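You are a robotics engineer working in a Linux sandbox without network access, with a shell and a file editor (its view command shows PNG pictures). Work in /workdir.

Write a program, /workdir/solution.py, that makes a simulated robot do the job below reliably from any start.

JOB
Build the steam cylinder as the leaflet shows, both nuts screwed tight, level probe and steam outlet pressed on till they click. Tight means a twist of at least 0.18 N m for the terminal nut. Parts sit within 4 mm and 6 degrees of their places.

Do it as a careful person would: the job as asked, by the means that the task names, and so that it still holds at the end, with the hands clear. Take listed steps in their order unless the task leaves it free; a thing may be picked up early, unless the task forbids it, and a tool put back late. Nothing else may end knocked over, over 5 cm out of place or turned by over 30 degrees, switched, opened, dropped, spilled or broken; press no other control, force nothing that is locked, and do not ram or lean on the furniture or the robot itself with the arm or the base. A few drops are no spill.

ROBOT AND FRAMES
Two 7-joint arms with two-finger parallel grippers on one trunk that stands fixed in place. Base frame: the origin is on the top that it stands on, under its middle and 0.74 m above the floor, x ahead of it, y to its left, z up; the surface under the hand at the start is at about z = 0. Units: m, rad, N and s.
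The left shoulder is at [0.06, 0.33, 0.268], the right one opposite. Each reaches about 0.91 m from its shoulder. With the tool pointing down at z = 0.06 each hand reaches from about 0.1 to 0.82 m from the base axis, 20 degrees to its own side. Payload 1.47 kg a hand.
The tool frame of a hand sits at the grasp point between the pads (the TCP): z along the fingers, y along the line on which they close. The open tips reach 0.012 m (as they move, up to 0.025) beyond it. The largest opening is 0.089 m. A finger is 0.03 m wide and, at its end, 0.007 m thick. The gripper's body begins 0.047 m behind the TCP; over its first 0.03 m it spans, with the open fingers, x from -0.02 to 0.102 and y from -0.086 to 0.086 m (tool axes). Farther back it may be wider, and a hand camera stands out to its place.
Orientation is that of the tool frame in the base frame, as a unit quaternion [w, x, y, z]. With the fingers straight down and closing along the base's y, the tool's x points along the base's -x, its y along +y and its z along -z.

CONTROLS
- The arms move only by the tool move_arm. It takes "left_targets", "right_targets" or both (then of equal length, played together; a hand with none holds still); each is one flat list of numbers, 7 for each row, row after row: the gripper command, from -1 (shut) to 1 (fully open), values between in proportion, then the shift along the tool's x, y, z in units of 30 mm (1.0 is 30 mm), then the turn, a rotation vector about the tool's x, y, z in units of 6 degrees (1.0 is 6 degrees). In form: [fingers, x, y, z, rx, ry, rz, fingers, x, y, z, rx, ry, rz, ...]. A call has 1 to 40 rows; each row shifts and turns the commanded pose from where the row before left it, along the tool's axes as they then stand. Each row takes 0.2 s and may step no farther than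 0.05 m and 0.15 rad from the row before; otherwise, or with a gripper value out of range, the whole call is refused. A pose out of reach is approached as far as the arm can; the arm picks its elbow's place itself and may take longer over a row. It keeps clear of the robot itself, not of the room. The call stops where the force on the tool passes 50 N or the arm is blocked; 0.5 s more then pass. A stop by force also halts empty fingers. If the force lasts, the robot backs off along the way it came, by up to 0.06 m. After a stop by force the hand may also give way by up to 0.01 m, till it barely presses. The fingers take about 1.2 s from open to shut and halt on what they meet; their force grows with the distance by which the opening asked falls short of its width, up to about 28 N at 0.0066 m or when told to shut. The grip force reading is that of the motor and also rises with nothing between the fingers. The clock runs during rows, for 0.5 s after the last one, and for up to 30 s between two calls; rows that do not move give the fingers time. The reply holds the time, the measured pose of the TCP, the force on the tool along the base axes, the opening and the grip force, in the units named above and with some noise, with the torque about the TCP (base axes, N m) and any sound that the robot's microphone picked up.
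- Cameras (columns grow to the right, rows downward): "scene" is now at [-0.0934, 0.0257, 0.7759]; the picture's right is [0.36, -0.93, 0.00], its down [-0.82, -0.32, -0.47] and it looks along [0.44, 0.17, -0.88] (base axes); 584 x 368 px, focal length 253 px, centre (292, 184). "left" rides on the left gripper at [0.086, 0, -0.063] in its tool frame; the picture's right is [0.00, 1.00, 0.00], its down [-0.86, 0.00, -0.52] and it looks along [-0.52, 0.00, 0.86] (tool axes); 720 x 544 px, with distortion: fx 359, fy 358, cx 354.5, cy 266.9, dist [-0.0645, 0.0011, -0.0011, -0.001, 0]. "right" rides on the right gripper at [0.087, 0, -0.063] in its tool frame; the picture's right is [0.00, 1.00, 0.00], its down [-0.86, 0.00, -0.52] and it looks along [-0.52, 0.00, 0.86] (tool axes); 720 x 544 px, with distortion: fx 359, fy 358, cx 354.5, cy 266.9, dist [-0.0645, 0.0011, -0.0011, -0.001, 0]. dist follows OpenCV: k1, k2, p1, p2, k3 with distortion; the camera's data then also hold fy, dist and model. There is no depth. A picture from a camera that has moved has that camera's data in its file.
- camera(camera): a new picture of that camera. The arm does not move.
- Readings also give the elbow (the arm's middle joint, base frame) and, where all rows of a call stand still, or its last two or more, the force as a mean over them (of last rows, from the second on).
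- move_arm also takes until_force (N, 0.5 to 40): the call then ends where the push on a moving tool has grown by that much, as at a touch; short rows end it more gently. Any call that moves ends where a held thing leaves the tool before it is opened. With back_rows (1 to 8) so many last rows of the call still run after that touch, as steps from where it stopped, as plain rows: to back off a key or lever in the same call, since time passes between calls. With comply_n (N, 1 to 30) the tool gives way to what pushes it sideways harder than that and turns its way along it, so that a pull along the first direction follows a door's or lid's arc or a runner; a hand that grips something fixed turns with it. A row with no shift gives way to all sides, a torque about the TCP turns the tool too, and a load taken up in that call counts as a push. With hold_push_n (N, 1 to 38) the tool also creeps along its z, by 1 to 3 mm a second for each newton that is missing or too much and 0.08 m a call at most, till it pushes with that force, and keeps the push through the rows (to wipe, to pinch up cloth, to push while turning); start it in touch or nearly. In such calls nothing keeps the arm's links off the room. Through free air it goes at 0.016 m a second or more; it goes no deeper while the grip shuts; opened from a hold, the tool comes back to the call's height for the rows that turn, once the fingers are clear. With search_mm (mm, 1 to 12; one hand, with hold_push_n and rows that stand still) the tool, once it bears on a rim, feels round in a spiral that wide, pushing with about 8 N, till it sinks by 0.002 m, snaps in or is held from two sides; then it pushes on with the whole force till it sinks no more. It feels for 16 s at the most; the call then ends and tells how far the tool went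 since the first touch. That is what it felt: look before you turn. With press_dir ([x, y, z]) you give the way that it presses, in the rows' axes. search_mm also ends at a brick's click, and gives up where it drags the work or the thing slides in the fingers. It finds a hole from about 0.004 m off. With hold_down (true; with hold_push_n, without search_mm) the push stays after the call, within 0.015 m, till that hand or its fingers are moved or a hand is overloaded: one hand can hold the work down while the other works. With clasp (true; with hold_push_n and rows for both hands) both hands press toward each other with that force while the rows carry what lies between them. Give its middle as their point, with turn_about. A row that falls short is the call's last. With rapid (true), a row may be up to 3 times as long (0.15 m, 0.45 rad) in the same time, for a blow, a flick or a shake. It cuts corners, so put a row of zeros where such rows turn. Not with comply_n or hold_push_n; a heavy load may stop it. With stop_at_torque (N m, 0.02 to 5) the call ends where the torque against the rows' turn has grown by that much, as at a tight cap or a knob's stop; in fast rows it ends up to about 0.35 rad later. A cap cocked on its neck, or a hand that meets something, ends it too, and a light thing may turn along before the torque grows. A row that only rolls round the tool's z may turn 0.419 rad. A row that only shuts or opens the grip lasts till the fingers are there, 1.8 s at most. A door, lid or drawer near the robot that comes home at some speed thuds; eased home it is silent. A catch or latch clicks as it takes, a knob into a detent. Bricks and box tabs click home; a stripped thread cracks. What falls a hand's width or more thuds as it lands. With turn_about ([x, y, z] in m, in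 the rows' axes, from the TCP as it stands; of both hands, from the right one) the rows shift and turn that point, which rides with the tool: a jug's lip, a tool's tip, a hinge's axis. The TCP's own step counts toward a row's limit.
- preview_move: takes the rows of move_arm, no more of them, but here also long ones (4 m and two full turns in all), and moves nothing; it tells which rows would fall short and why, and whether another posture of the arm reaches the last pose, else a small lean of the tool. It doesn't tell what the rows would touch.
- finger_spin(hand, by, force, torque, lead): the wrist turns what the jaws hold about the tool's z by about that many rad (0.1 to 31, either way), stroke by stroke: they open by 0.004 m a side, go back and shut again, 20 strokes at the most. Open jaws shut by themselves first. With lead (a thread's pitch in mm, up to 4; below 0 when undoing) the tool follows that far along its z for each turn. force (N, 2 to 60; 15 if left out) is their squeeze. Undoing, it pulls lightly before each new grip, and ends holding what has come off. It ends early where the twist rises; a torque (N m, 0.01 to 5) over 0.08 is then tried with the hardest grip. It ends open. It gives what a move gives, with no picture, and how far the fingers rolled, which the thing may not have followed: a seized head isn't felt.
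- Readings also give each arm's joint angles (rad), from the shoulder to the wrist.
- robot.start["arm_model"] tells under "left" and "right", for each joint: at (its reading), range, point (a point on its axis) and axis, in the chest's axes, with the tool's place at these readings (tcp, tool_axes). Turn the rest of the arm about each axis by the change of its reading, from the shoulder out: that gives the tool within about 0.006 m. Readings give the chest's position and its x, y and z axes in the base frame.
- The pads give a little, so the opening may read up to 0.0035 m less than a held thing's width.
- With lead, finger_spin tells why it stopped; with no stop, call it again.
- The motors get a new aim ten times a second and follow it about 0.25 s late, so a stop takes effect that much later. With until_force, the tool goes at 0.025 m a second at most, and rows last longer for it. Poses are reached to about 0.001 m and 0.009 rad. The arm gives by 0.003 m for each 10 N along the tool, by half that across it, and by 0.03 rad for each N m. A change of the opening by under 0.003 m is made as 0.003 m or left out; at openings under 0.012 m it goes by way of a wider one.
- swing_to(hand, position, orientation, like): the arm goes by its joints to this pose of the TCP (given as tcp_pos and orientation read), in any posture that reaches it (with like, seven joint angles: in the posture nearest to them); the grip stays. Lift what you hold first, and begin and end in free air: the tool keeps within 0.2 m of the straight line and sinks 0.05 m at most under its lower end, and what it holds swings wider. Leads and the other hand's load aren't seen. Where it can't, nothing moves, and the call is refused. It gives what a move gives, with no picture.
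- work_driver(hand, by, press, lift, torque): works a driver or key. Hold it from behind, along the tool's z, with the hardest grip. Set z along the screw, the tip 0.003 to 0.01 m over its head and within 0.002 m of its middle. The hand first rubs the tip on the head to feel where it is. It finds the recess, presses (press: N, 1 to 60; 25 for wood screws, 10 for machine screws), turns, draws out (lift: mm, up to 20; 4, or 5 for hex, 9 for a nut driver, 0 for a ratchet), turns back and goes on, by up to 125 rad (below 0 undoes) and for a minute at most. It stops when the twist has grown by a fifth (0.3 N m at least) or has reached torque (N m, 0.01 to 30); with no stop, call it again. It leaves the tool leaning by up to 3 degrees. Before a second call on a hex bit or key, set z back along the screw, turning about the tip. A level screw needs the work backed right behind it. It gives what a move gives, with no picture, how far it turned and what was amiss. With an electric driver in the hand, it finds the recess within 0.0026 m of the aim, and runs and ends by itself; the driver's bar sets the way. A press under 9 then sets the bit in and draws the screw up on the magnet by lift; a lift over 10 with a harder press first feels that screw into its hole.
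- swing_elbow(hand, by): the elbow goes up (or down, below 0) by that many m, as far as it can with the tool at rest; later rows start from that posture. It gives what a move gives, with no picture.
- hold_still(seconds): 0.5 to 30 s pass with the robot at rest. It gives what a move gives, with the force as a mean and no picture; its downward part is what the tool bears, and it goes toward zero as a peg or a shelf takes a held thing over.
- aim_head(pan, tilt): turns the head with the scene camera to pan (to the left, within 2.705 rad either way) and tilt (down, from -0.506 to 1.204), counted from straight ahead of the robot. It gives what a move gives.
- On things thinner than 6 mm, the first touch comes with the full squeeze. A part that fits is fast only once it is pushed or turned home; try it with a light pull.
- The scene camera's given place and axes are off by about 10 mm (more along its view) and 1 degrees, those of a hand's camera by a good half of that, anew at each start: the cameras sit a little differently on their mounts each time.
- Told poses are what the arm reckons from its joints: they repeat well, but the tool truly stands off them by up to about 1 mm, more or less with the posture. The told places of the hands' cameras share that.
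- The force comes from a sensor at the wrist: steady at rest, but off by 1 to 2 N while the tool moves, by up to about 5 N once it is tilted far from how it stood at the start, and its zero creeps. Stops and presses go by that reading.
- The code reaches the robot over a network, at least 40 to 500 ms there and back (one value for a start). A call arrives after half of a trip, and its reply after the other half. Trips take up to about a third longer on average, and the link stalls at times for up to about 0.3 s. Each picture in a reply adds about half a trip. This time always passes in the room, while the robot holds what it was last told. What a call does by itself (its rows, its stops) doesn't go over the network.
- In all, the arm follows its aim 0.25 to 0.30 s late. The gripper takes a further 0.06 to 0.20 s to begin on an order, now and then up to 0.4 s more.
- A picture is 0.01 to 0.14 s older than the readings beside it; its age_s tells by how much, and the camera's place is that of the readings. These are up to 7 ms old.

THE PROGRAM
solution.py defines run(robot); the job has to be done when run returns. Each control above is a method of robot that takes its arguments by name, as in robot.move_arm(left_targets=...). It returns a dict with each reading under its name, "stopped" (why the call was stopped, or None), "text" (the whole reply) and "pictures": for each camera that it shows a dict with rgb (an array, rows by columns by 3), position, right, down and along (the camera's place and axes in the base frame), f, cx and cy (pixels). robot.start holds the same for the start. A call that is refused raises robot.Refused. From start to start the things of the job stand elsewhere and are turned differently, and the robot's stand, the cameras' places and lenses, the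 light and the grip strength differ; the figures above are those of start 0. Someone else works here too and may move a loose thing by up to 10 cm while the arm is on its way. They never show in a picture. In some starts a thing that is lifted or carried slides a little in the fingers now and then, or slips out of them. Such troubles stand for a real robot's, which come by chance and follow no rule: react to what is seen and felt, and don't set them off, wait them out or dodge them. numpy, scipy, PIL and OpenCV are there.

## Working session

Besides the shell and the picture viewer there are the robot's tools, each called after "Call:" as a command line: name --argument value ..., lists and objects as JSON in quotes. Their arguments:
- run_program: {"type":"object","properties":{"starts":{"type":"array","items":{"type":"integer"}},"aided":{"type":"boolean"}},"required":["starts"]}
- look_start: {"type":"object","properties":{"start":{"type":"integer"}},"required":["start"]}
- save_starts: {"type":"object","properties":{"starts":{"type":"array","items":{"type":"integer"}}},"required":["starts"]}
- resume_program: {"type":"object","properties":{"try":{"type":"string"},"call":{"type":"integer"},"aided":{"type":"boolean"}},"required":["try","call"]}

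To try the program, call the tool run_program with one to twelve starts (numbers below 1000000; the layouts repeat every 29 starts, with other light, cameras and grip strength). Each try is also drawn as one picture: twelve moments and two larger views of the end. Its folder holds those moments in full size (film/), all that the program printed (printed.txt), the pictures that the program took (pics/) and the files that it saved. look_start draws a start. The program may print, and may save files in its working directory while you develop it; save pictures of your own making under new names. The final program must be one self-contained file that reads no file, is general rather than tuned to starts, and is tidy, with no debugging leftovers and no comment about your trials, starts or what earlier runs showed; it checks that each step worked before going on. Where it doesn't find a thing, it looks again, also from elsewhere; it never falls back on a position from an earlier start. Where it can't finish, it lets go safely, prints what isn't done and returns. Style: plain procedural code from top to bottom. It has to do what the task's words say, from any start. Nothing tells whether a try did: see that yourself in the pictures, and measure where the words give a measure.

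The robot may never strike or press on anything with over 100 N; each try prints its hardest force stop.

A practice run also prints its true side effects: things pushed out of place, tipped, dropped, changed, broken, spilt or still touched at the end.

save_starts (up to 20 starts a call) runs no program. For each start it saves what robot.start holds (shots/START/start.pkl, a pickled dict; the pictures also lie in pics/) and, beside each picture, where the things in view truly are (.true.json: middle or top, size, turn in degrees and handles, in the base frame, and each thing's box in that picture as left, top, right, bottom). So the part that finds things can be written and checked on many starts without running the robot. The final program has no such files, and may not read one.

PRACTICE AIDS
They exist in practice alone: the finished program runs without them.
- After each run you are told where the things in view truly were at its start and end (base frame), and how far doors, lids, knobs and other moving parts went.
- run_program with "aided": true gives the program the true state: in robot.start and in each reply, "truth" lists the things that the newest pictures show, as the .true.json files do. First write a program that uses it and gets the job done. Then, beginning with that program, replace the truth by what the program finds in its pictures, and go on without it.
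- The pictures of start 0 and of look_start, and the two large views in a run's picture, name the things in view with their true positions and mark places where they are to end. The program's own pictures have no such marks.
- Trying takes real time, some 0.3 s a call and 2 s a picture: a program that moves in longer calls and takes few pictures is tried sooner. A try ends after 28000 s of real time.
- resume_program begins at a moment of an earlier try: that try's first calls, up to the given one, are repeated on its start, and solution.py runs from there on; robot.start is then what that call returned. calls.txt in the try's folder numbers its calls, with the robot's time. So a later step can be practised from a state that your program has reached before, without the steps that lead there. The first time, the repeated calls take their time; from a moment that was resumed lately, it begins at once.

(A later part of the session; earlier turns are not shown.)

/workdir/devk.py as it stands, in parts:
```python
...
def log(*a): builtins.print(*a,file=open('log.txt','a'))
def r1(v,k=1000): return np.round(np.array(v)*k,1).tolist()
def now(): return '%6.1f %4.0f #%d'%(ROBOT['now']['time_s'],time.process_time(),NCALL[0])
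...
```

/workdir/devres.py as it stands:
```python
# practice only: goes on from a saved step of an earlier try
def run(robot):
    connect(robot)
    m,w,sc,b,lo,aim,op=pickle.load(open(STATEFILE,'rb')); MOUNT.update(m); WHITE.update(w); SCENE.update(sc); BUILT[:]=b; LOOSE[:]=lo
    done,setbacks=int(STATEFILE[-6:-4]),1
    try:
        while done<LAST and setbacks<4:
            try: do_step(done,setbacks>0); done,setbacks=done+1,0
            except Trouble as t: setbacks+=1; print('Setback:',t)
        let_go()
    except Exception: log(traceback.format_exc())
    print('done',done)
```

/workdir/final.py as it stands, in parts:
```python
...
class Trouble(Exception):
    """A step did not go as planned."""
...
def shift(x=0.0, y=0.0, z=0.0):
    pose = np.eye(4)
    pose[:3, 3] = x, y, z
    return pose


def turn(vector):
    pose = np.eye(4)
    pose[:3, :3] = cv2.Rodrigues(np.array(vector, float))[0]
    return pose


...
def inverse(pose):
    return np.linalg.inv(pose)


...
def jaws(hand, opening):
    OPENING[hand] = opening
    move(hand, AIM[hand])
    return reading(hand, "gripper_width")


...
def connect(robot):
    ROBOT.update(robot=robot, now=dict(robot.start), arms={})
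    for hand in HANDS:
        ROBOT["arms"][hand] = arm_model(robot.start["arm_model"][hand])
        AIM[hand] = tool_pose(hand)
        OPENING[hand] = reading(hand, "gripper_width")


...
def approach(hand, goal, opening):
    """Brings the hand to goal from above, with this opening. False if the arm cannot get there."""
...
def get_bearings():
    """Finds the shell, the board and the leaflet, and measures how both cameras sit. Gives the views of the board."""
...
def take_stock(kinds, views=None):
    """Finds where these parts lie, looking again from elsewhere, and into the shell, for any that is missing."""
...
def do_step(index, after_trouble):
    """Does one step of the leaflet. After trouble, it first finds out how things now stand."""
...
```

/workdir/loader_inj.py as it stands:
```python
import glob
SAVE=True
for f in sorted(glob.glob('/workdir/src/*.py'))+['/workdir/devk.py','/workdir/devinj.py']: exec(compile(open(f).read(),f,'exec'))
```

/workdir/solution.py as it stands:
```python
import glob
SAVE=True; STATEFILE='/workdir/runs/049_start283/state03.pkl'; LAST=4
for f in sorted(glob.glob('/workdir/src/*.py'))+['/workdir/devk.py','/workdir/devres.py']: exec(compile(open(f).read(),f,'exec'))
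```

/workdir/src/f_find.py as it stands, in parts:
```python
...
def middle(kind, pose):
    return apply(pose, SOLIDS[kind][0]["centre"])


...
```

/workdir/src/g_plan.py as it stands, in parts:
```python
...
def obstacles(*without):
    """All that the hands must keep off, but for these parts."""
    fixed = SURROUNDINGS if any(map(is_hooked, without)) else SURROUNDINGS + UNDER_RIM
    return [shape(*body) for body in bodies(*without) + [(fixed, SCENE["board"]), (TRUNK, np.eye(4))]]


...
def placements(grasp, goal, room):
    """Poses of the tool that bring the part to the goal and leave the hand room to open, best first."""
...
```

```bash
cd /workdir && cut -c1-190 runs/050_start283/log.txt
```

```text
 452.1    0 #0 STEP 3 bar
 466.1    1 #7   review v1,2 [355.2, 178.6, -0.1] 0.4 p[0.4, -0.1] c[0.1, 49.4] s[0.3, 48.6] c[-0.2, -51.8] s[-0.2, -51.9] [[0.355, 0.18, 0.081]]
 466.1    1 #7   seated v1,2 0.15 None
 517.2   13 #26   identify v7,8 0.50 bar [341.3, 179.0, 125.7] t89.8 h-0 ERR [0.3, -1.0, 0.7] true t90 y-91
 517.2   19 #26 stock 9 of 9 l[440, 369] t0 g[270, 369] t0 b[341, 179] t90 o[192, -76] t101 p[196, 123] t90 w[319, -41] t0 w[319, 19] t0 n[293, -188] t0 n[222, -6] t0
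 517.2   19 #26   grasp left y-90 l0 [341.4, 204.0, 145.5] w 0.01 open 0.0240 pad [0.0, 0.0, 19.8]
 536.3   19 #31   follow v9 0.76 d [-0.2, -1.8, 0.0] bar [341.1, 177.1, 125.7] t89.8 h-0 ERR [0.1, -2.9, 0.7] true t90 y-91
 542.4   19 #33   lay down at [443.9, -180.4, 12.0] t0
 555.8   20 #38   grip v10 0.51 d [-0.0, -0.2, 0.0] [0.3, -0.0, -0.0] w 0.0099 bar [443.8, -189.8, 58.0] t50.2 h-90 ERR [-4.2, 0.2, 1.0] true t130 y180 PRIOR  [-3.0, 0.3, 1.3] 
 583.0   21 #50   identify v11,12 0.60 bar [447.0, -183.4, 17.6] t0.0 h88 ERR [-1.0, -1.4, 0.6] true t180 y178
 583.0   21 #50   grasp right y-182 l0 [447.0, -183.4, 38.3] w 0.026 open 0.0400 pad [0.0, 0.0, 21.3]
 590.6   22 #53   follow v13 0.01 d [-2.1, -4.8, -0.0] bar [444.9, -188.3, 17.0] t0.0 h88 ERR [24.9, -93.3, 0.0] true t180 y171
 590.6   22 #53 PRINT Setback: the bar is no longer where it was
 590.6   22 #53 STEP 3 bar
 606.4   22 #60   review v14,15 [355.2, 178.5, 0.2] 0.3 p[0.5, -0.2] c[0.2, 51.9] s[5.0, 47.6] c[-0.1, -51.5] s[4.6, -47.2] [[0.355, 0.18, 0.081]]
 606.4   22 #60   seated v14,15 0.03 None
 642.7   28 #74   identify v20,21 0.67 bar [418.8, -95.6, 18.0] t0.0 h81 ERR [-1.2, -0.6, 1.0] true t180 y171
 642.7   35 #74 stock 9 of 9 l[440, 370] t0 g[270, 370] t0 b[419, -96] t0 o[192, -76] t101 p[196, 124] t90 w[320, -41] t0 w[320, 19] t0 n[293, -188] t0 n[222, -6] t0
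 659.5   36 #78   identify v22,23 0.65 bar [419.0, -95.8, 17.8] t0.0 h81 ERR [-1.0, -0.8, 0.8] true t180 y171
 659.5   36 #78   grasp right y-189 l0 [426.9, -97.0, 38.3] w 0.026 open 0.0400 pad [-8.0, 0.0, 21.3]
 668.0   36 #82   follow v24 0.52 d [-0.9, 0.1, 0.0] bar [418.0, -95.7, 17.0] t0.0 h81 ERR [-2.0, -0.7, 0.0] true t180 y171
 686.5   37 #90   grip v25 0.33 d [-0.0, -1.2, -0.2] [-0.0, -0.0, -0.3] w 0.0259 bar [354.1, 178.5, 210.8] t0.0 h-179 ERR [-0.9, -2.5, 0.8] true t180 y-89 PRIOR  [0.3, -1.8, -0.1] 
 686.5   37 #90   review v25 [353.9, 178.2, 0.4] 0.3 p[0.5, -0.2] c[0.1, 51.8] s[0.5, 52.6] c[0.1, -51.7] s[2.7, -47.0] [[0.355, 0.18, 0.081]]
 694.6   37 #93   sink True dz -2.5 F [0.1, -0.3, -0.9]
 697.4   37 #95   sink True dz -2.1 F [0.0, -0.3, -1.0]
 701.2   37 #97   sink True dz 0.3 F [-0.9, -1.0, 4.1]
 721.6   37 #105   review v26,27 [355.1, 178.4, 0.1] 0.3 p[0.5, -0.2] c[0.1, 51.8] s[0.5, 52.6] c[0.1, -51.7] s[2.7, -47.0] [[0.355, 0.18, 0.081]]
 721.6   38 #105   seated v26,27 0.65 dz 0.8 bar [355.4, 179.4, 117.7] t6.6 h0 ERR [-0.6, -0.6, 0.7] true t180 y-90
 721.6   38 #105 PRINT done 4
```

View /workdir/runs/050_start283/film.png

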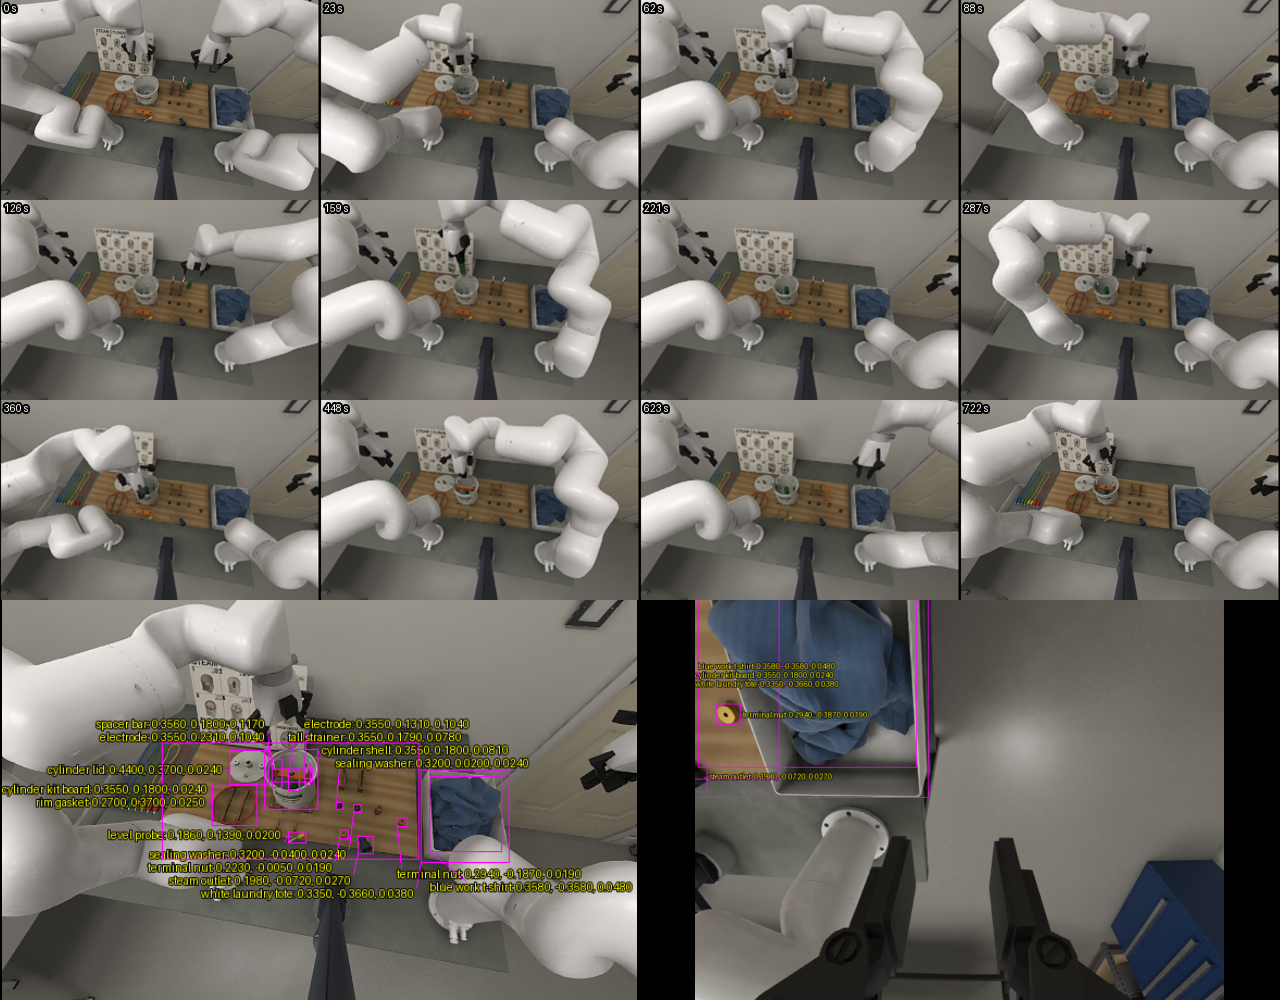

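```bash
cd /workdir && grep -h "seated.* bar " runs/0{37,41}*/log.txt | awk '{for(i=1;i<=NF;i++) if($i ~ /^t[0-9.]+$/){printf "%s ",$i; break}}'; echo; cat > devinj2.py <<'E'
# practice only: drops the bar again and again just over the studs
RNG=np.random.default_rng()
INJ={'left':0}
present0=present
def present(hand,goal,height):
    g=HELD[hand]
    if INJ['left'] and goal['leans'][1]<40:
        INJ['left']-=1; INJ['tries']=0
        tool=next(placements(dict(g,grip=g['planned']),goal,obstacles()))
        d=shift(RNG.choice([-1,1])*RNG.uniform(.006,.02),RNG.normal(0,.003),height+RNG.uniform(0,.04))
        c=shift(*(d@tool@g['grip'])[:3,3]); r=c@turn([RNG.normal(0,.03),RNG.normal(0,.15),RNG.normal(0,.03)])@inverse(c)
        approach(hand,r@d@tool,0)
        log(now(),'  INJECT',g['kind'],r1(middle(g['kind'],AIM[hand]@g['grip'])-SCENE['shell'][:3,3]))
        jaws(hand,g['width']+.006); jaws(hand,0); raise Trouble('injected')
    return present0(hand,goal,height)
def run(robot):
    connect(robot)
    take_stock([s[0] for s in STEPS],get_bearings())
    for i,step in enumerate(STEPS[:4]):
        INJ.update(left=4*(step[0]=='bar'),tries=0); k=0
        while INJ['tries']<3:
            INJ['tries']+=1
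            try: do_step(i,k>0); log(now(),'RESULT',step[0],'ok',k); break
            except Trouble as t: log(now(),'PRINT',t); k+=1
            except Exception: log(traceback.format_exc()); return
        else:
            log(now(),'RESULT',step[0],'FAILED',[(t['centre'],t['tilt'],t['yaw']) for t in TRUTH['last'] if step[0] in t['name']]); return
E
sed 's#devinj.py#devinj2.py#' loader_inj.py > solution.py; cat solution.py
```

```text
t8.4 t0.5 t1.4 t1.9 t2.1 t3.6 t1.4 t2.3 t7.3 t1.6 t7.7 t1.7 t9.1 t1.0 t4.5 t1.6 t8.2 t5.7 t1.5 t2.3 t1.6 t9.7 t3.1 
import glob
SAVE=True
for f in sorted(glob.glob('/workdir/src/*.py'))+['/workdir/devk.py','/workdir/devinj2.py']: exec(compile(open(f).read(),f,'exec'))
```

Call:
run_program --starts '[1080,1081,1082,1083,1084,1085,1086,1087]' --aided true

```text
start 1080: the program ran to its end; ended at 1226 s after 608 calls; force stops 0; side effects: none; picture: runs/051_start1080/film.png
truly, at the start (base frame, m): tall strainer middle [0.581, 0.075, 0.015], turned -89.0 degrees; electrode middle [0.43, 0.018, 0.092], turned -90.0 degrees; electrode middle [0.43, -0.047, 0.092], turned -90.0 degrees; spacer bar middle [0.225, 0.18, 0.027], turned -90.0 degrees; rim gasket middle [0.27, 0.37, 0.025], turned -90.0 degrees; cylinder lid middle [0.44, 0.37, 0.024], turned -90.0 degrees; sealing washer middle [0.32, 0.02, 0.024], turned -90.0 degrees; sealing washer middle [0.32, -0.04, 0.024], turned -90.0 degrees; terminal nut middle [0.222, -0.161, 0.019], turned -97.0 degrees; terminal nut middle [0.283, -0.173, 0.019], turned -112.0 degrees; level probe middle [0.337, -0.078, 0.02], turned -61.0 degrees; steam outlet middle [0.225, 0.017, 0.027], turned -81.0 degrees; cylinder shell middle [0.355, 0.18, 0.081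], turned -90.0 degrees; cylinder kit board middle [0.355, 0.18, 0.024], turned -90.0 degrees; blue work t-shirt middle [0.358, -0.358, 0.048], its own corners (two of the hem, then the upper outer ends) [[0.349, -0.265, 0.009], [0.377, -0.368, 0.006], [0.228, -0.277, 0.016], [0.417, -0.289, 0.005]], the middle of its top edge [0.326, -0.467, 0.009], 12% lying open; white laundry tote middle [0.335, -0.366, 0.038], turned -180.0 degrees
truly, at the end (base frame, m): tall strainer middle [0.356, 0.18, 0.078], turned 137.0 degrees; electrode middle [0.355, 0.129, 0.104], turned -90.0 degrees; electrode middle [0.355, 0.232, 0.104], turned -90.0 degrees; spacer bar middle [0.318, 0.186, 0.072], turned -99.0 degrees; rim gasket middle [0.27, 0.37, 0.025], turned -90.0 degrees; cylinder lid middle [0.44, 0.37, 0.024], turned -90.0 degrees; terminal nut middle [0.222, -0.161, 0.019], turned -97.0 degrees; terminal nut middle [0.283, -0.173, 0.019], turned -112.0 degrees; level probe middle [0.337, -0.078, 0.02], turned -61.0 degrees; steam outlet middle [0.225, 0.017, 0.027], turned -81.0 degrees; cylinder shell middle [0.355, 0.18, 0.081], turned -90.0 degrees; cylinder kit board middle [0.355, 0.18, 0.024], turned -90.0 degrees; blue work t-shirt middle [0.358, -0.358, 0.048], its own corners (two of the hem, then the upper outer ends) [[0.349, -0.265, 0.009], [0.377, -0.368, 0.006], [0.228, -0.277, 0.016], [0.417, -0.289, 0.005]], the middle of its top edge [0.326, -0.467, 0.009], 12% lying open; white laundry tote middle [0.335, -0.366, 0.038], turned -180.0 degrees; cylinder leaflet middle [0.641, 0.367, 0.133], turned -91.0 degrees

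start 1081: the program ran to its end; ended at 1415 s after 826 calls; force stops 0; side effects: none; picture: runs/051_start1081/film.png
truly, at the start (base frame, m): tall strainer middle [0.396, -0.134, 0.066], turned 178.0 degrees; electrode middle [0.43, 0.018, 0.092], turned -90.0 degrees; electrode middle [0.43, -0.047, 0.092], turned -90.0 degrees; spacer bar middle [0.225, 0.18, 0.027], turned -90.0 degrees; rim gasket middle [0.27, 0.37, 0.025], turned -90.0 degrees; cylinder lid middle [0.44, 0.37, 0.024], turned -90.0 degrees; sealing washer middle [0.32, 0.02, 0.024], turned -90.0 degrees; sealing washer middle [0.32, -0.04, 0.024], turned -90.0 degrees; terminal nut middle [0.2, -0.073, 0.019], turned 36.0 degrees; terminal nut middle [0.314, -0.157, 0.019], turned 34.0 degrees; level probe middle [0.288, 0.004, 0.02], turned 0.0 degrees; steam outlet middle [0.189, 0.043, 0.026], turned -39.0 degrees; cylinder shell middle [0.355, 0.18, 0.081], turned -90.0 degrees; cylinder kit board middle [0.355, 0.18, 0.024], turned -90.0 degrees; blue work t-shirt middle [0.358, -0.358, 0.048], its own corners (two of the hem, then the upper outer ends) [[0.349, -0.265, 0.009], [0.377, -0.368, 0.006], [0.228, -0.277, 0.016], [0.417, -0.289, 0.005]], the middle of its top edge [0.326, -0.467, 0.009], 12% lying open; white laundry tote middle [0.335, -0.366, 0.038], turned -180.0 degrees
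truly, at the end (base frame, m): tall strainer middle [0.356, 0.181, 0.078], turned -152.0 degrees; electrode middle [0.355, 0.229, 0.104], turned -90.0 degrees; electrode middle [0.356, 0.129, 0.104], turned -90.0 degrees; spacer bar middle [0.356, 0.18, 0.117], turned -90.0 degrees; rim gasket middle [0.27, 0.37, 0.025], turned -90.0 degrees; cylinder lid middle [0.44, 0.37, 0.024], turned -90.0 degrees; sealing washer middle [0.32, 0.02, 0.024], turned -90.0 degrees; sealing washer middle [0.32, -0.04, 0.024], turned -90.0 degrees; terminal nut middle [0.2, -0.073, 0.019], turned 36.0 degrees; terminal nut middle [0.314, -0.157, 0.019], turned 34.0 degrees; level probe middle [0.288, 0.004, 0.02], turned 0.0 degrees; steam outlet middle [0.188, 0.043, 0.026], turned -40.0 degrees; cylinder shell middle [0.356, 0.181, 0.081], turned -90.0 degrees; cylinder kit board middle [0.355, 0.18, 0.024], turned -90.0 degrees; blue work t-shirt middle [0.358, -0.358, 0.048], its own corners (two of the hem, then the upper outer ends) [[0.349, -0.265, 0.009], [0.377, -0.368, 0.006], [0.228, -0.277, 0.016], [0.417, -0.289, 0.005]], the middle of its top edge [0.326, -0.467, 0.009], 12% lying open; white laundry tote middle [0.335, -0.366, 0.038], turned -180.0 degrees

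start 1082: the program ran to its end; ended at 1295 s after 635 calls; force stops 0; side effects: none; picture: runs/051_start1082/film.png
truly, at the start (base frame, m): tall strainer middle [0.431, -0.197, 0.066], turned -156.0 degrees; electrode middle [0.43, 0.018, 0.092], turned -90.0 degrees; electrode middle [0.43, -0.047, 0.092], turned -90.0 degrees; spacer bar middle [0.225, 0.18, 0.027], turned -90.0 degrees; rim gasket middle [0.27, 0.37, 0.025], turned -90.0 degrees; cylinder lid middle [0.44, 0.37, 0.024], turned -90.0 degrees; sealing washer middle [0.32, 0.02, 0.024], turned -90.0 degrees; sealing washer middle [0.32, -0.04, 0.024], turned -90.0 degrees; terminal nut middle [0.221, -0.114, 0.019], turned 11.0 degrees; terminal nut middle [0.258, -0.062, 0.019], turned 165.0 degrees; level probe middle [0.217, -0.157, 0.02], turned 55.0 degrees; steam outlet middle [0.328, -0.083, 0.027], turned -103.0 degrees; cylinder shell middle [0.355, 0.18, 0.081], turned -90.0 degrees; cylinder kit board middle [0.355, 0.18, 0.024], turned -90.0 degrees; blue work t-shirt middle [0.358, -0.358, 0.048], its own corners (two of the hem, then the upper outer ends) [[0.349, -0.265, 0.009], [0.377, -0.368, 0.006], [0.228, -0.277, 0.016], [0.417, -0.289, 0.005]], the middle of its top edge [0.326, -0.467, 0.009], 12% lying open; white laundry tote middle [0.335, -0.366, 0.038], turned -180.0 degrees
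truly, at the end (base frame, m): tall strainer middle [0.355, 0.18, 0.078], turned -122.0 degrees; electrode middle [0.356, 0.128, 0.104], turned -90.0 degrees; electrode middle [0.355, 0.229, 0.104], turned -90.0 degrees; spacer bar middle [0.356, 0.179, 0.117], turned -90.0 degrees; rim gasket middle [0.27, 0.37, 0.025], turned -90.0 degrees; cylinder lid middle [0.44, 0.37, 0.024], turned -90.0 degrees; sealing washer middle [0.32, 0.02, 0.024], turned -90.0 degrees; sealing washer middle [0.32, -0.04, 0.024], turned -90.0 degrees; terminal nut middle [0.221, -0.114, 0.019], turned 11.0 degrees; terminal nut middle [0.258, -0.062, 0.019], turned 165.0 degrees; level probe middle [0.217, -0.157, 0.02], turned 55.0 degrees; steam outlet middle [0.328, -0.083, 0.027], turned -103.0 degrees; cylinder shell middle [0.355, 0.18, 0.081], turned -90.0 degrees; cylinder kit board middle [0.355, 0.18, 0.024], turned -90.0 degrees; blue work t-shirt middle [0.358, -0.358, 0.048], its own corners (two of the hem, then the upper outer ends) [[0.349, -0.265, 0.009], [0.377, -0.368, 0.006], [0.228, -0.277, 0.016], [0.417, -0.289, 0.005]], the middle of its top edge [0.326, -0.467, 0.009], 12% lying open; white laundry tote middle [0.335, -0.366, 0.038], turned -180.0 degrees

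start 1083: the program ran to its end; ended at 999 s after 509 calls; force stops 0; side effects: none; picture: runs/051_start1083/film.png
truly, at the start (base frame, m): tall strainer middle [0.499, -0.017, 0.066], turned -151.0 degrees; electrode middle [0.43, -0.082, 0.092], turned -90.0 degrees; electrode middle [0.43, -0.147, 0.092], turned -90.0 degrees; spacer bar middle [0.225, 0.08, 0.027], turned -90.0 degrees; rim gasket middle [0.27, 0.27, 0.025], turned -90.0 degrees; cylinder lid middle [0.44, 0.27, 0.024], turned -90.0 degrees; sealing washer middle [0.32, -0.08, 0.024], turned -90.0 degrees; sealing washer middle [0.32, -0.14, 0.024], turned -90.0 degrees; terminal nut middle [0.279, -0.235, 0.019], turned -163.0 degrees; terminal nut middle [0.307, -0.037, 0.019], turned -61.0 degrees; level probe middle [0.217, -0.294, 0.02], turned -2.0 degrees; steam outlet middle [0.132, -0.134, 0.015], turned -177.0 degrees; cylinder shell middle [0.355, 0.08, 0.081], turned -90.0 degrees; cylinder kit board middle [0.355, 0.08, 0.024], turned -90.0 degrees; cylinder leaflet middle [0.639, 0.303, 0.133], turned -89.0 degrees; blue work t-shirt middle [0.358, -0.458, 0.048], its own corners (two of the hem, then the upper outer ends) [[0.349, -0.365, 0.009], [0.377, -0.468, 0.006], [0.228, -0.377, 0.016], [0.417, -0.389, 0.005]], the middle of its top edge [0.326, -0.567, 0.009], 12% lying open
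truly, at the end (base frame, m): tall strainer middle [0.356, 0.08, 0.078], turned -129.0 degrees; electrode middle [0.355, 0.132, 0.104], turned -90.0 degrees; electrode middle [0.355, 0.029, 0.104], turned -90.0 degrees; spacer bar middle [0.384, 0.078, 0.077], turned 65.0 degrees; rim gasket middle [0.27, 0.27, 0.025], turned -90.0 degrees; cylinder lid middle [0.44, 0.27, 0.024], turned -90.0 degrees; sealing washer middle [0.32, -0.08, 0.024], turned -90.0 degrees; sealing washer middle [0.32, -0.14, 0.024], turned -90.0 degrees; terminal nut middle [0.279, -0.235, 0.019], turned -163.0 degrees; terminal nut middle [0.307, -0.037, 0.019], turned -61.0 degrees; level probe middle [0.217, -0.294, 0.02], turned -2.0 degrees; steam outlet middle [0.132, -0.134, 0.015], turned -177.0 degrees; cylinder shell middle [0.355, 0.08, 0.081], turned -90.0 degrees; cylinder kit board middle [0.355, 0.08, 0.024], turned -90.0 degrees; blue work t-shirt middle [0.358, -0.458, 0.048], its own corners (two of the hem, then the upper outer ends) [[0.349, -0.365, 0.009], [0.377, -0.468, 0.006], [0.228, -0.377, 0.016], [0.417, -0.389, 0.005]], the middle of its top edge [0.326, -0.567, 0.009], 12% lying open; white laundry tote middle [0.335, -0.466, 0.038], turned -180.0 degrees

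start 1084: the program ran to its end; ended at 1076 s after 578 calls; force stops 0; side effects: none; picture: runs/051_start1084/film.png
truly, at the start (base frame, m): tall strainer middle [0.52, -0.15, 0.066], turned -167.0 degrees; electrode middle [0.43, -0.082, 0.092], turned -90.0 degrees; electrode middle [0.43, -0.147, 0.092], turned -90.0 degrees; spacer bar middle [0.225, 0.08, 0.027], turned -90.0 degrees; rim gasket middle [0.27, 0.27, 0.025], turned -90.0 degrees; cylinder lid middle [0.44, 0.27, 0.024], turned -90.0 degrees; sealing washer middle [0.32, -0.08, 0.024], turned -90.0 degrees; sealing washer middle [0.32, -0.14, 0.024], turned -90.0 degrees; terminal nut middle [0.177, -0.273, 0.012], turned -62.0 degrees; terminal nut middle [0.207, -0.063, 0.019], turned -117.0 degrees; level probe middle [0.254, -0.308, 0.02], turned 15.0 degrees; steam outlet middle [0.245, -0.247, 0.027], turned 143.0 degrees; cylinder shell middle [0.355, 0.08, 0.081], turned -90.0 degrees; cylinder kit board middle [0.355, 0.08, 0.024], turned -90.0 degrees; cylinder leaflet middle [0.637, 0.295, 0.133], turned -90.0 degrees; blue work t-shirt middle [0.358, -0.458, 0.048], its own corners (two of the hem, then the upper outer ends) [[0.349, -0.365, 0.009], [0.377, -0.469, 0.006], [0.228, -0.378, 0.016], [0.417, -0.389, 0.005]], the middle of its top edge [0.325, -0.567, 0.009], 12% lying open
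truly, at the end (base frame, m): tall strainer middle [0.356, 0.078, 0.078], turned -123.0 degrees; electrode middle [0.355, 0.131, 0.104], turned -90.0 degrees; electrode middle [0.355, 0.029, 0.104], turned -90.0 degrees; spacer bar middle [0.347, 0.099, 0.052], turned 20.0 degrees; rim gasket middle [0.27, 0.27, 0.025], turned -90.0 degrees; cylinder lid middle [0.44, 0.27, 0.024], turned -90.0 degrees; sealing washer middle [0.32, -0.08, 0.024], turned -90.0 degrees; sealing washer middle [0.32, -0.14, 0.024], turned -90.0 degrees; terminal nut middle [0.177, -0.273, 0.012], turned -62.0 degrees; terminal nut middle [0.207, -0.063, 0.019], turned -117.0 degrees; level probe middle [0.254, -0.308, 0.02], turned 15.0 degrees; steam outlet middle [0.245, -0.247, 0.027], turned 143.0 degrees; cylinder shell middle [0.355, 0.08, 0.081], turned -90.0 degrees; cylinder kit board middle [0.355, 0.08, 0.024], turned -90.0 degrees; blue work t-shirt middle [0.358, -0.458, 0.048], its own corners (two of the hem, then the upper outer ends) [[0.349, -0.365, 0.009], [0.377, -0.469, 0.006], [0.228, -0.378, 0.016], [0.417, -0.389, 0.005]], the middle of its top edge [0.325, -0.567, 0.009], 12% lying open; white laundry tote middle [0.335, -0.466, 0.038], turned -180.0 degrees

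start 1085: the program ran to its end; ended at 993 s after 551 calls; force stops 0; side effects: none; picture: runs/051_start1085/film.png
truly, at the start (base frame, m): tall strainer middle [0.51, 0.066, 0.066], turned 45.0 degrees; electrode middle [0.43, 0.018, 0.092], turned -90.0 degrees; electrode middle [0.43, -0.047, 0.092], turned -90.0 degrees; spacer bar middle [0.225, 0.18, 0.027], turned -90.0 degrees; rim gasket middle [0.27, 0.37, 0.025], turned -90.0 degrees; cylinder lid middle [0.44, 0.37, 0.024], turned -90.0 degrees; sealing washer middle [0.32, 0.02, 0.024], turned -90.0 degrees; sealing washer middle [0.32, -0.04, 0.024], turned -90.0 degrees; terminal nut middle [0.274, -0.203, 0.019], turned 162.0 degrees; terminal nut middle [0.15, -0.161, 0.007], turned -91.0 degrees; level probe middle [0.301, -0.075, 0.02], turned 1.0 degrees; steam outlet middle [0.246, -0.057, 0.027], turned 89.0 degrees; cylinder shell middle [0.355, 0.18, 0.081], turned -90.0 degrees; cylinder kit board middle [0.355, 0.18, 0.024], turned -90.0 degrees; blue work t-shirt middle [0.358, -0.358, 0.048], its own corners (two of the hem, then the upper outer ends) [[0.349, -0.265, 0.009], [0.377, -0.369, 0.006], [0.228, -0.278, 0.016], [0.417, -0.289, 0.005]], the middle of its top edge [0.325, -0.467, 0.009], 12% lying open
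truly, at the end (base frame, m): tall strainer middle [0.356, 0.18, 0.078], turned 44.0 degrees; electrode middle [0.355, 0.232, 0.104], turned -90.0 degrees; electrode middle [0.355, 0.128, 0.104], turned -90.0 degrees; spacer bar middle [0.38, 0.175, 0.078], turned -109.0 degrees; rim gasket middle [0.27, 0.37, 0.025], turned -90.0 degrees; cylinder lid middle [0.44, 0.37, 0.024], turned -90.0 degrees; sealing washer middle [0.32, 0.02, 0.024], turned -90.0 degrees; sealing washer middle [0.32, -0.04, 0.024], turned -90.0 degrees; terminal nut middle [0.274, -0.203, 0.019], turned 162.0 degrees; terminal nut middle [0.15, -0.161, 0.007], turned -91.0 degrees; level probe middle [0.301, -0.075, 0.02], turned 1.0 degrees; steam outlet middle [0.246, -0.057, 0.027], turned 88.0 degrees; blue work t-shirt middle [0.358, -0.358, 0.048], its own corners (two of the hem, then the upper outer ends) [[0.349, -0.265, 0.009], [0.377, -0.369, 0.006], [0.228, -0.278, 0.016], [0.417, -0.289, 0.005]], the middle of its top edge [0.325, -0.467, 0.009], 12% lying open; cylinder shell middle [0.355, 0.18, 0.081], turned -90.0 degrees; white laundry tote middle [0.335, -0.366, 0.038], turned -180.0 degrees; cylinder kit board middle [0.355, 0.18, 0.024], turned -90.0 degrees

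start 1086: the program ran to its end; ended at 1383 s after 780 calls; force stops 0; side effects: none; picture: runs/051_start1086/film.png
truly, at the start (base frame, m): tall strainer middle [0.481, -0.097, 0.066], turned 166.0 degrees; electrode middle [0.43, 0.018, 0.092], turned -90.0 degrees; electrode middle [0.43, -0.047, 0.092], turned -90.0 degrees; spacer bar middle [0.225, 0.18, 0.027], turned -90.0 degrees; rim gasket middle [0.27, 0.37, 0.025], turned -90.0 degrees; cylinder lid middle [0.44, 0.37, 0.024], turned -90.0 degrees; sealing washer middle [0.32, 0.02, 0.024], turned -90.0 degrees; sealing washer middle [0.32, -0.04, 0.024], turned -90.0 degrees; terminal nut middle [0.268, 0.036, 0.019], turned -143.0 degrees; terminal nut middle [0.207, -0.085, 0.019], turned 0.0 degrees; level probe middle [0.209, -0.145, 0.02], turned -57.0 degrees; steam outlet middle [0.213, -0.032, 0.027], turned 62.0 degrees; cylinder shell middle [0.355, 0.18, 0.081], turned -90.0 degrees; blue work t-shirt middle [0.358, -0.358, 0.048], its own corners (two of the hem, then the upper outer ends) [[0.349, -0.265, 0.009], [0.377, -0.369, 0.006], [0.228, -0.278, 0.016], [0.417, -0.289, 0.005]], the middle of its top edge [0.325, -0.467, 0.009], 12% lying open; cylinder kit board middle [0.355, 0.18, 0.024], turned -90.0 degrees; white laundry tote middle [0.335, -0.366, 0.038], turned -180.0 degrees
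truly, at the end (base frame, m): tall strainer middle [0.355, 0.18, 0.078], turned -168.0 degrees; electrode middle [0.355, 0.128, 0.104], turned 90.0 degrees; electrode middle [0.355, 0.232, 0.104], turned -90.0 degrees; spacer bar middle [0.32, 0.186, 0.078], turned -93.0 degrees; rim gasket middle [0.27, 0.37, 0.025], turned -90.0 degrees; cylinder lid middle [0.44, 0.37, 0.024], turned -90.0 degrees; sealing washer middle [0.32, 0.02, 0.024], turned -90.0 degrees; sealing washer middle [0.32, -0.04, 0.024], turned -90.0 degrees; terminal nut middle [0.268, 0.036, 0.019], turned -143.0 degrees; terminal nut middle [0.207, -0.085, 0.019], turned 0.0 degrees; level probe middle [0.209, -0.145, 0.02], turned -57.0 degrees; steam outlet middle [0.213, -0.032, 0.027], turned 62.0 degrees; cylinder shell middle [0.355, 0.18, 0.081], turned -90.0 degrees; cylinder kit board middle [0.355, 0.18, 0.024], turned -90.0 degrees; blue work t-shirt middle [0.358, -0.358, 0.048], its own corners (two of the hem, then the upper outer ends) [[0.349, -0.265, 0.009], [0.377, -0.369, 0.006], [0.228, -0.278, 0.016], [0.417, -0.289, 0.005]], the middle of its top edge [0.325, -0.467, 0.009], 12% lying open; white laundry tote middle [0.335, -0.366, 0.038], turned -180.0 degrees

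start 1087: the program ran to its end; ended at 1182 s after 669 calls; force stops 0; side effects: none; picture: runs/051_start1087/film.png
truly, at the start (base frame, m): tall strainer middle [0.487, -0.28, 0.066], turned 124.0 degrees; electrode middle [0.43, -0.082, 0.092], turned -90.0 degrees; electrode middle [0.43, -0.147, 0.092], turned -90.0 degrees; spacer bar middle [0.225, 0.08, 0.027], turned -90.0 degrees; rim gasket middle [0.27, 0.27, 0.025], turned -90.0 degrees; cylinder lid middle [0.44, 0.27, 0.024], turned -90.0 degrees; sealing washer middle [0.32, -0.08, 0.024], turned -90.0 degrees; sealing washer middle [0.32, -0.14, 0.024], turned -90.0 degrees; terminal nut middle [0.282, -0.221, 0.019], turned -61.0 degrees; terminal nut middle [0.222, -0.022, 0.019], turned 135.0 degrees; level probe middle [0.208, -0.099, 0.02], turned -95.0 degrees; steam outlet middle [0.297, -0.29, 0.027], turned -114.0 degrees; cylinder shell middle [0.355, 0.08, 0.081], turned -90.0 degrees; cylinder kit board middle [0.355, 0.08, 0.024], turned -90.0 degrees; blue work t-shirt middle [0.358, -0.458, 0.048], its own corners (two of the hem, then the upper outer ends) [[0.349, -0.365, 0.009], [0.377, -0.469, 0.006], [0.228, -0.378, 0.016], [0.417, -0.389, 0.005]], the middle of its top edge [0.325, -0.567, 0.009], 12% lying open; cylinder leaflet middle [0.647, 0.28, 0.133], turned -91.0 degrees
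truly, at the end (base frame, m): tall strainer middle [0.355, 0.079, 0.078], turned -177.0 degrees; electrode middle [0.356, 0.131, 0.104], turned -90.0 degrees; electrode middle [0.356, 0.029, 0.104], turned -90.0 degrees; spacer bar middle [0.32, 0.043, 0.086], turned 132.0 degrees; rim gasket middle [0.27, 0.27, 0.025], turned -90.0 degrees; cylinder lid middle [0.44, 0.27, 0.024], turned -90.0 degrees; sealing washer middle [0.32, -0.08, 0.024], turned -90.0 degrees; sealing washer middle [0.32, -0.14, 0.024], turned -90.0 degrees; terminal nut middle [0.282, -0.221, 0.019], turned -61.0 degrees; terminal nut middle [0.222, -0.022, 0.019], turned 135.0 degrees; level probe middle [0.208, -0.099, 0.02], turned -95.0 degrees; steam outlet middle [0.297, -0.29, 0.027], turned -114.0 degrees; cylinder shell middle [0.355, 0.079, 0.081], turned -90.0 degrees; cylinder kit board middle [0.355, 0.08, 0.024], turned -90.0 degrees; blue work t-shirt middle [0.358, -0.458, 0.048], its own corners (two of the hem, then the upper outer ends) [[0.349, -0.365, 0.009], [0.377, -0.469, 0.006], [0.228, -0.378, 0.016], [0.417, -0.389, 0.005]], the middle of its top edge [0.325, -0.567, 0.009], 12% lying open; white laundry tote middle [0.335, -0.466, 0.038], turned -180.0 degrees
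```

```bash
cd /workdir && cp final_048.py solution.py; for d in runs/051_start*; do echo "== $d"; grep -E "INJECT|RESULT bar|PRINT|DROP|identify.* bar .*ERR|Trace" $d/log.txt | awk '/INJECT/{f=1} f' | grep -v "PRINT injected" | sed -E 's/^ *[0-9.]+ +[0-9]+ #[0-9]+ +//' | cut -c1-130 | grep -v -E "bar \[[0-9., -]*, 1[678]\.[0-9]\] t0.0"; done
```

```text
== runs/051_start1080
INJECT bar [13.1, -3.9, 212.6]
identify v72,73 0.65 bar [379.1, 175.9, 131.3] t11.8 h2 ERR [-0.9, -1.1, 1.3] true t167 y92
INJECT bar [-9.7, -0.4, 249.0]
identify v85,86 0.30 bar [315.6, 198.4, 76.1] t67.9 h-84 ERR [-2.4, 12.4, 4.1] true t134 y-99
PRINT no way was found to grip the bar
identify v93,94 -0.01 bar [304.5, 209.1, 25.0] t90.0 h179 ERR [-13.5, 23.1, -47.0] true t134 y-99
identify v95,96 0.09 bar [326.0, 189.4, 115.4] t9.8 h1 ERR [8.0, 3.4, 43.4] true t134 y-99
identify v105,106 0.49 bar [317.4, 185.3, 73.4] t45.6 h-98 ERR [-0.6, -0.7, 1.4] true t134 y-99
PRINT no way was found to grip the bar
identify v113,114 0.08 bar [328.0, 193.0, 129.1] t32.9 h-2 ERR [10.0, 7.0, 57.1] true t134 y-99
identify v115,116 0.36 bar [323.0, 219.7, 109.2] t45.4 h-98 ERR [5.0, 33.7, 37.2] true t134 y-99
PRINT no way was found to grip the bar
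RESULT bar FAILED [([0.318, 0.186, 0.072], 134, -99.0)]
== runs/051_start1081
INJECT bar [7.1, 3.5, 219.9]
identify v70,71 0.45 bar [368.8, 181.5, 126.3] t90.1 h3 ERR [-0.2, -0.5, 1.3] true t90 y93
INJECT bar [9.1, -5.4, 223.4]
identify v89,90 0.38 bar [378.7, 174.7, 131.2] t12.1 h177 ERR [-0.3, -0.3, 1.2] true t13 y-94
PRINT the bar is no longer where it was
INJECT bar [-10.9, 2.2, 220.0]
identify v123,124 0.36 bar [329.8, 174.4, 131.6] t12.9 h3 ERR [-0.2, -0.6, 1.6] true t167 y94
identify v131,132 0.67 bar [441.0, -180.6, 18.6] t0.1 h0 ERR [-2.0, -0.6, 1.6] true t180 y-90
INJECT bar [-12.6, -7.4, 238.6]
identify v142,143 0.39 bar [333.8, 178.0, 130.6] t12.7 h179 ERR [-0.2, -0.0, 1.6] true t12 y-90
RESULT bar ok 5
== runs/051_start1082
INJECT bar [-8.1, 0.7, 213.3]
identify v46,47 0.56 bar [331.8, 186.5, 130.5] t18.7 h1 ERR [-0.2, 0.5, 0.5] true t167 y88
INJECT bar [-8.3, 1.3, 224.8]
identify v61,62 0.45 bar [330.1, 186.3, 128.1] t23.6 h-23 ERR [-0.9, 0.3, -1.9] true t13 y85
INJECT bar [-10.6, 0.1, 233.5]
identify v76,77 0.64 bar [343.7, 179.2, 126.0] t89.7 h-0 ERR [0.7, 0.2, 1.0] true t90 y90
INJECT bar [10.8, 0.0, 230.2]
identify v91,92 0.53 bar [373.4, 180.5, 126.4] t90.2 h2 ERR [1.4, 0.5, 1.4] true t90 y92
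RESULT bar ok 4
== runs/051_start1083
INJECT bar [8.2, 3.1, 220.7]
identify v50,51 0.45 bar [395.3, 81.7, 149.6] t0.1 h174 ERR [0.3, -0.3, 1.6] true t173 y82
INJECT bar [13.0, -2.0, 246.4]
identify v71,72 0.48 bar [384.1, 77.7, 77.5] t104.1 h170 ERR [0.1, -0.3, 0.5] true t104 y65
PRINT no way was found to grip the bar
identify v79,80 0.50 bar [384.0, 77.5, 77.7] t75.8 h-10 ERR [0.0, -0.5, 0.7] true t104 y65
PRINT no way was found to grip the bar
identify v101,102 0.35 bar [384.1, 78.3, 77.9] t103.9 h169 ERR [0.1, 0.3, 0.9] true t104 y65
PRINT no way was found to grip the bar
RESULT bar FAILED [([0.384, 0.078, 0.077], 104, 65.0)]
== runs/051_start1084
INJECT bar [15.5, -2.4, 243.7]
identify v48,49 0.66 bar [379.2, 82.1, 131.0] t12.3 h177 ERR [1.2, -0.9, 1.0] true t167 y88
INJECT bar [13.5, 1.5, 244.4]
identify v59,60 0.51 bar [375.6, 81.1, 126.7] t90.2 h2 ERR [1.6, -0.9, 1.7] true t90 y-88
INJECT bar [-9.4, 3.5, 234.2]
identify v74,75 0.38 bar [350.2, 99.0, 47.0] t82.4 h112 ERR [3.2, -0.0, -5.0] true t105 y20
PRINT no way was found to grip the bar
identify v84,85 0.34 bar [349.7, 98.4, 50.0] t82.3 h112 ERR [2.7, -0.6, -2.0] true t105 y20
PRINT no way was found to grip the bar
identify v94,95 0.03 bar [352.1, 100.0, 25.0] t90.0 h99 ERR [5.1, 1.0, -27.0] true t105 y20
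identify v96,97 -0.05 bar [352.4, 100.2, 25.1] t90.0 h99 ERR [5.4, 1.2, -26.9] true t105 y20
identify v108,109 0.42 bar [349.5, 98.5, 50.7] t98.9 h-68 ERR [2.5, -0.5, -1.3] true t105 y20
PRINT no way was found to grip the bar
RESULT bar FAILED [([0.347, 0.099, 0.052], 105, 20.0)]
== runs/051_start1085
INJECT bar [-8.6, 1.9, 227.0]
identify v48,49 0.57 bar [308.3, 183.6, 149.2] t10.0 h8 ERR [-0.7, -0.4, 0.2] true t172 y97
INJECT bar [-16.2, 5.1, 218.5]
identify v57,58 0.54 bar [332.8, 184.5, 130.4] t17.9 h5 ERR [-1.2, -0.5, 0.4] true t12 y92
INJECT bar [16.7, 0.8, 231.3]
identify v70,71 0.65 bar [378.7, 175.7, 130.7] t12.0 h1 ERR [-0.3, -0.3, 0.7] true t167 y91
INJECT bar [17.1, -3.4, 245.4]
identify v79,80 0.40 bar [380.3, 174.6, 78.3] t99.7 h172 ERR [0.3, -0.4, 0.3] true t99 y-109
PRINT no way was found to grip the bar
identify v87,88 0.43 bar [380.4, 174.3, 79.1] t80.4 h-8 ERR [0.4, -0.7, 1.1] true t99 y-109
PRINT no way was found to grip the bar
identify v99,100 0.34 bar [364.7, 163.0, 64.8] t98.4 h-28 ERR [-15.3, -12.0, -13.2] true t99 y-109
PRINT no way was found to grip the bar
RESULT bar FAILED [([0.38, 0.175, 0.078], 99, -109.0)]
== runs/051_start1086
INJECT bar [-6.7, -1.2, 214.8]
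identify v61,62 0.08 bar [322.3, 195.3, 124.6] t101.1 h0 ERR [2.3, 9.3, 46.6] true t80 y-93
identify v63,64 0.08 bar [326.3, 195.5, 123.7] t121.9 h2 ERR [6.3, 9.5, 45.7] true t80 y-93
PRINT the bar was not found
identify v95,96 0.09 bar [322.4, 195.3, 124.0] t101.4 h1 ERR [2.4, 9.3, 46.0] true t80 y-93
identify v97,98 0.08 bar [322.7, 195.2, 125.0] t101.0 h0 ERR [2.7, 9.2, 47.0] true t80 y-93
identify v109,110 0.02 bar [304.8, 213.8, 24.6] t90.0 h-3 ERR [-15.2, 27.8, -53.4] true t80 y-93
identify v119,120 -0.01 bar [306.8, 235.5, 25.0] t90.0 h139 ERR [-13.2, 49.5, -53.0] true t80 y-93
PRINT the bar was not found
identify v129,130 0.09 bar [322.3, 195.4, 125.0] t101.3 h0 ERR [2.3, 9.4, 47.0] true t80 y-93
identify v131,132 0.09 bar [322.5, 195.3, 125.0] t101.7 h0 ERR [2.5, 9.3, 47.0] true t80 y-93
identify v141,142 0.07 bar [327.3, 194.4, 127.9] t106.6 h-1 ERR [7.3, 8.4, 49.9] true t80 y-93
identify v143,144 0.07 bar [324.6, 194.8, 127.6] t120.2 h1 ERR [4.6, 8.8, 49.6] true t80 y-93
identify v153,154 0.02 bar [305.8, 215.3, 24.7] t90.0 h158 ERR [-14.2, 29.3, -53.3] true t80 y-93
identify v155,156 0.10 bar [296.3, 221.6, 25.0] t90.0 h125 ERR [-23.7, 35.6, -53.0] true t80 y-93
PRINT the bar was not found
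RESULT bar FAILED [([0.32, 0.186, 0.078], 80, -93.0)]
== runs/051_start1087
INJECT bar [-18.6, -0.9, 226.8]
identify v50,51 0.67 bar [334.9, 81.0, 130.3] t12.6 h-0 ERR [0.9, 0.0, 1.3] true t13 y90
identify v56,57 0.60 bar [444.6, -282.0, 17.5] t0.1 h-0 ERR [-0.4, -1.0, 0.5] true t0 y90
INJECT bar [17.8, -1.8, 250.3]
identify v65,66 0.61 bar [373.3, 76.8, 125.9] t89.9 h-2 ERR [0.3, -0.2, 0.9] true t90 y87
identify v71,72 0.62 bar [446.3, -285.5, 17.3] t0.1 h-2 ERR [-0.7, -1.5, 0.3] true t180 y88
INJECT bar [-11.2, 0.4, 247.8]
identify v94 -0.07 bar [314.6, 4.9, 25.0] t90.0 h-100 ERR [-5.4, -38.1, -61.0] true t73 y132
identify v95 -0.06 bar [313.3, 5.9, 24.9] t90.0 h-93 ERR [-6.7, -37.1, -61.1] true t73 y132
identify v104,105 0.48 bar [312.4, 49.0, 90.7] t62.4 h132 ERR [-7.6, 6.0, 4.7] true t73 y132
PRINT no way was found to grip the bar
identify v114,115 0.53 bar [320.5, 42.5, 87.1] t72.8 h132 ERR [0.5, -0.5, 1.1] true t73 y132
PRINT no way was found to grip the bar
identify v122,123 0.46 bar [313.7, 50.6, 91.7] t118.1 h-48 ERR [-6.3, 7.6, 5.7] true t73 y132
PRINT no way was found to grip the bar
RESULT bar FAILED [([0.32, 0.043, 0.086], 73, 132.0)]
```

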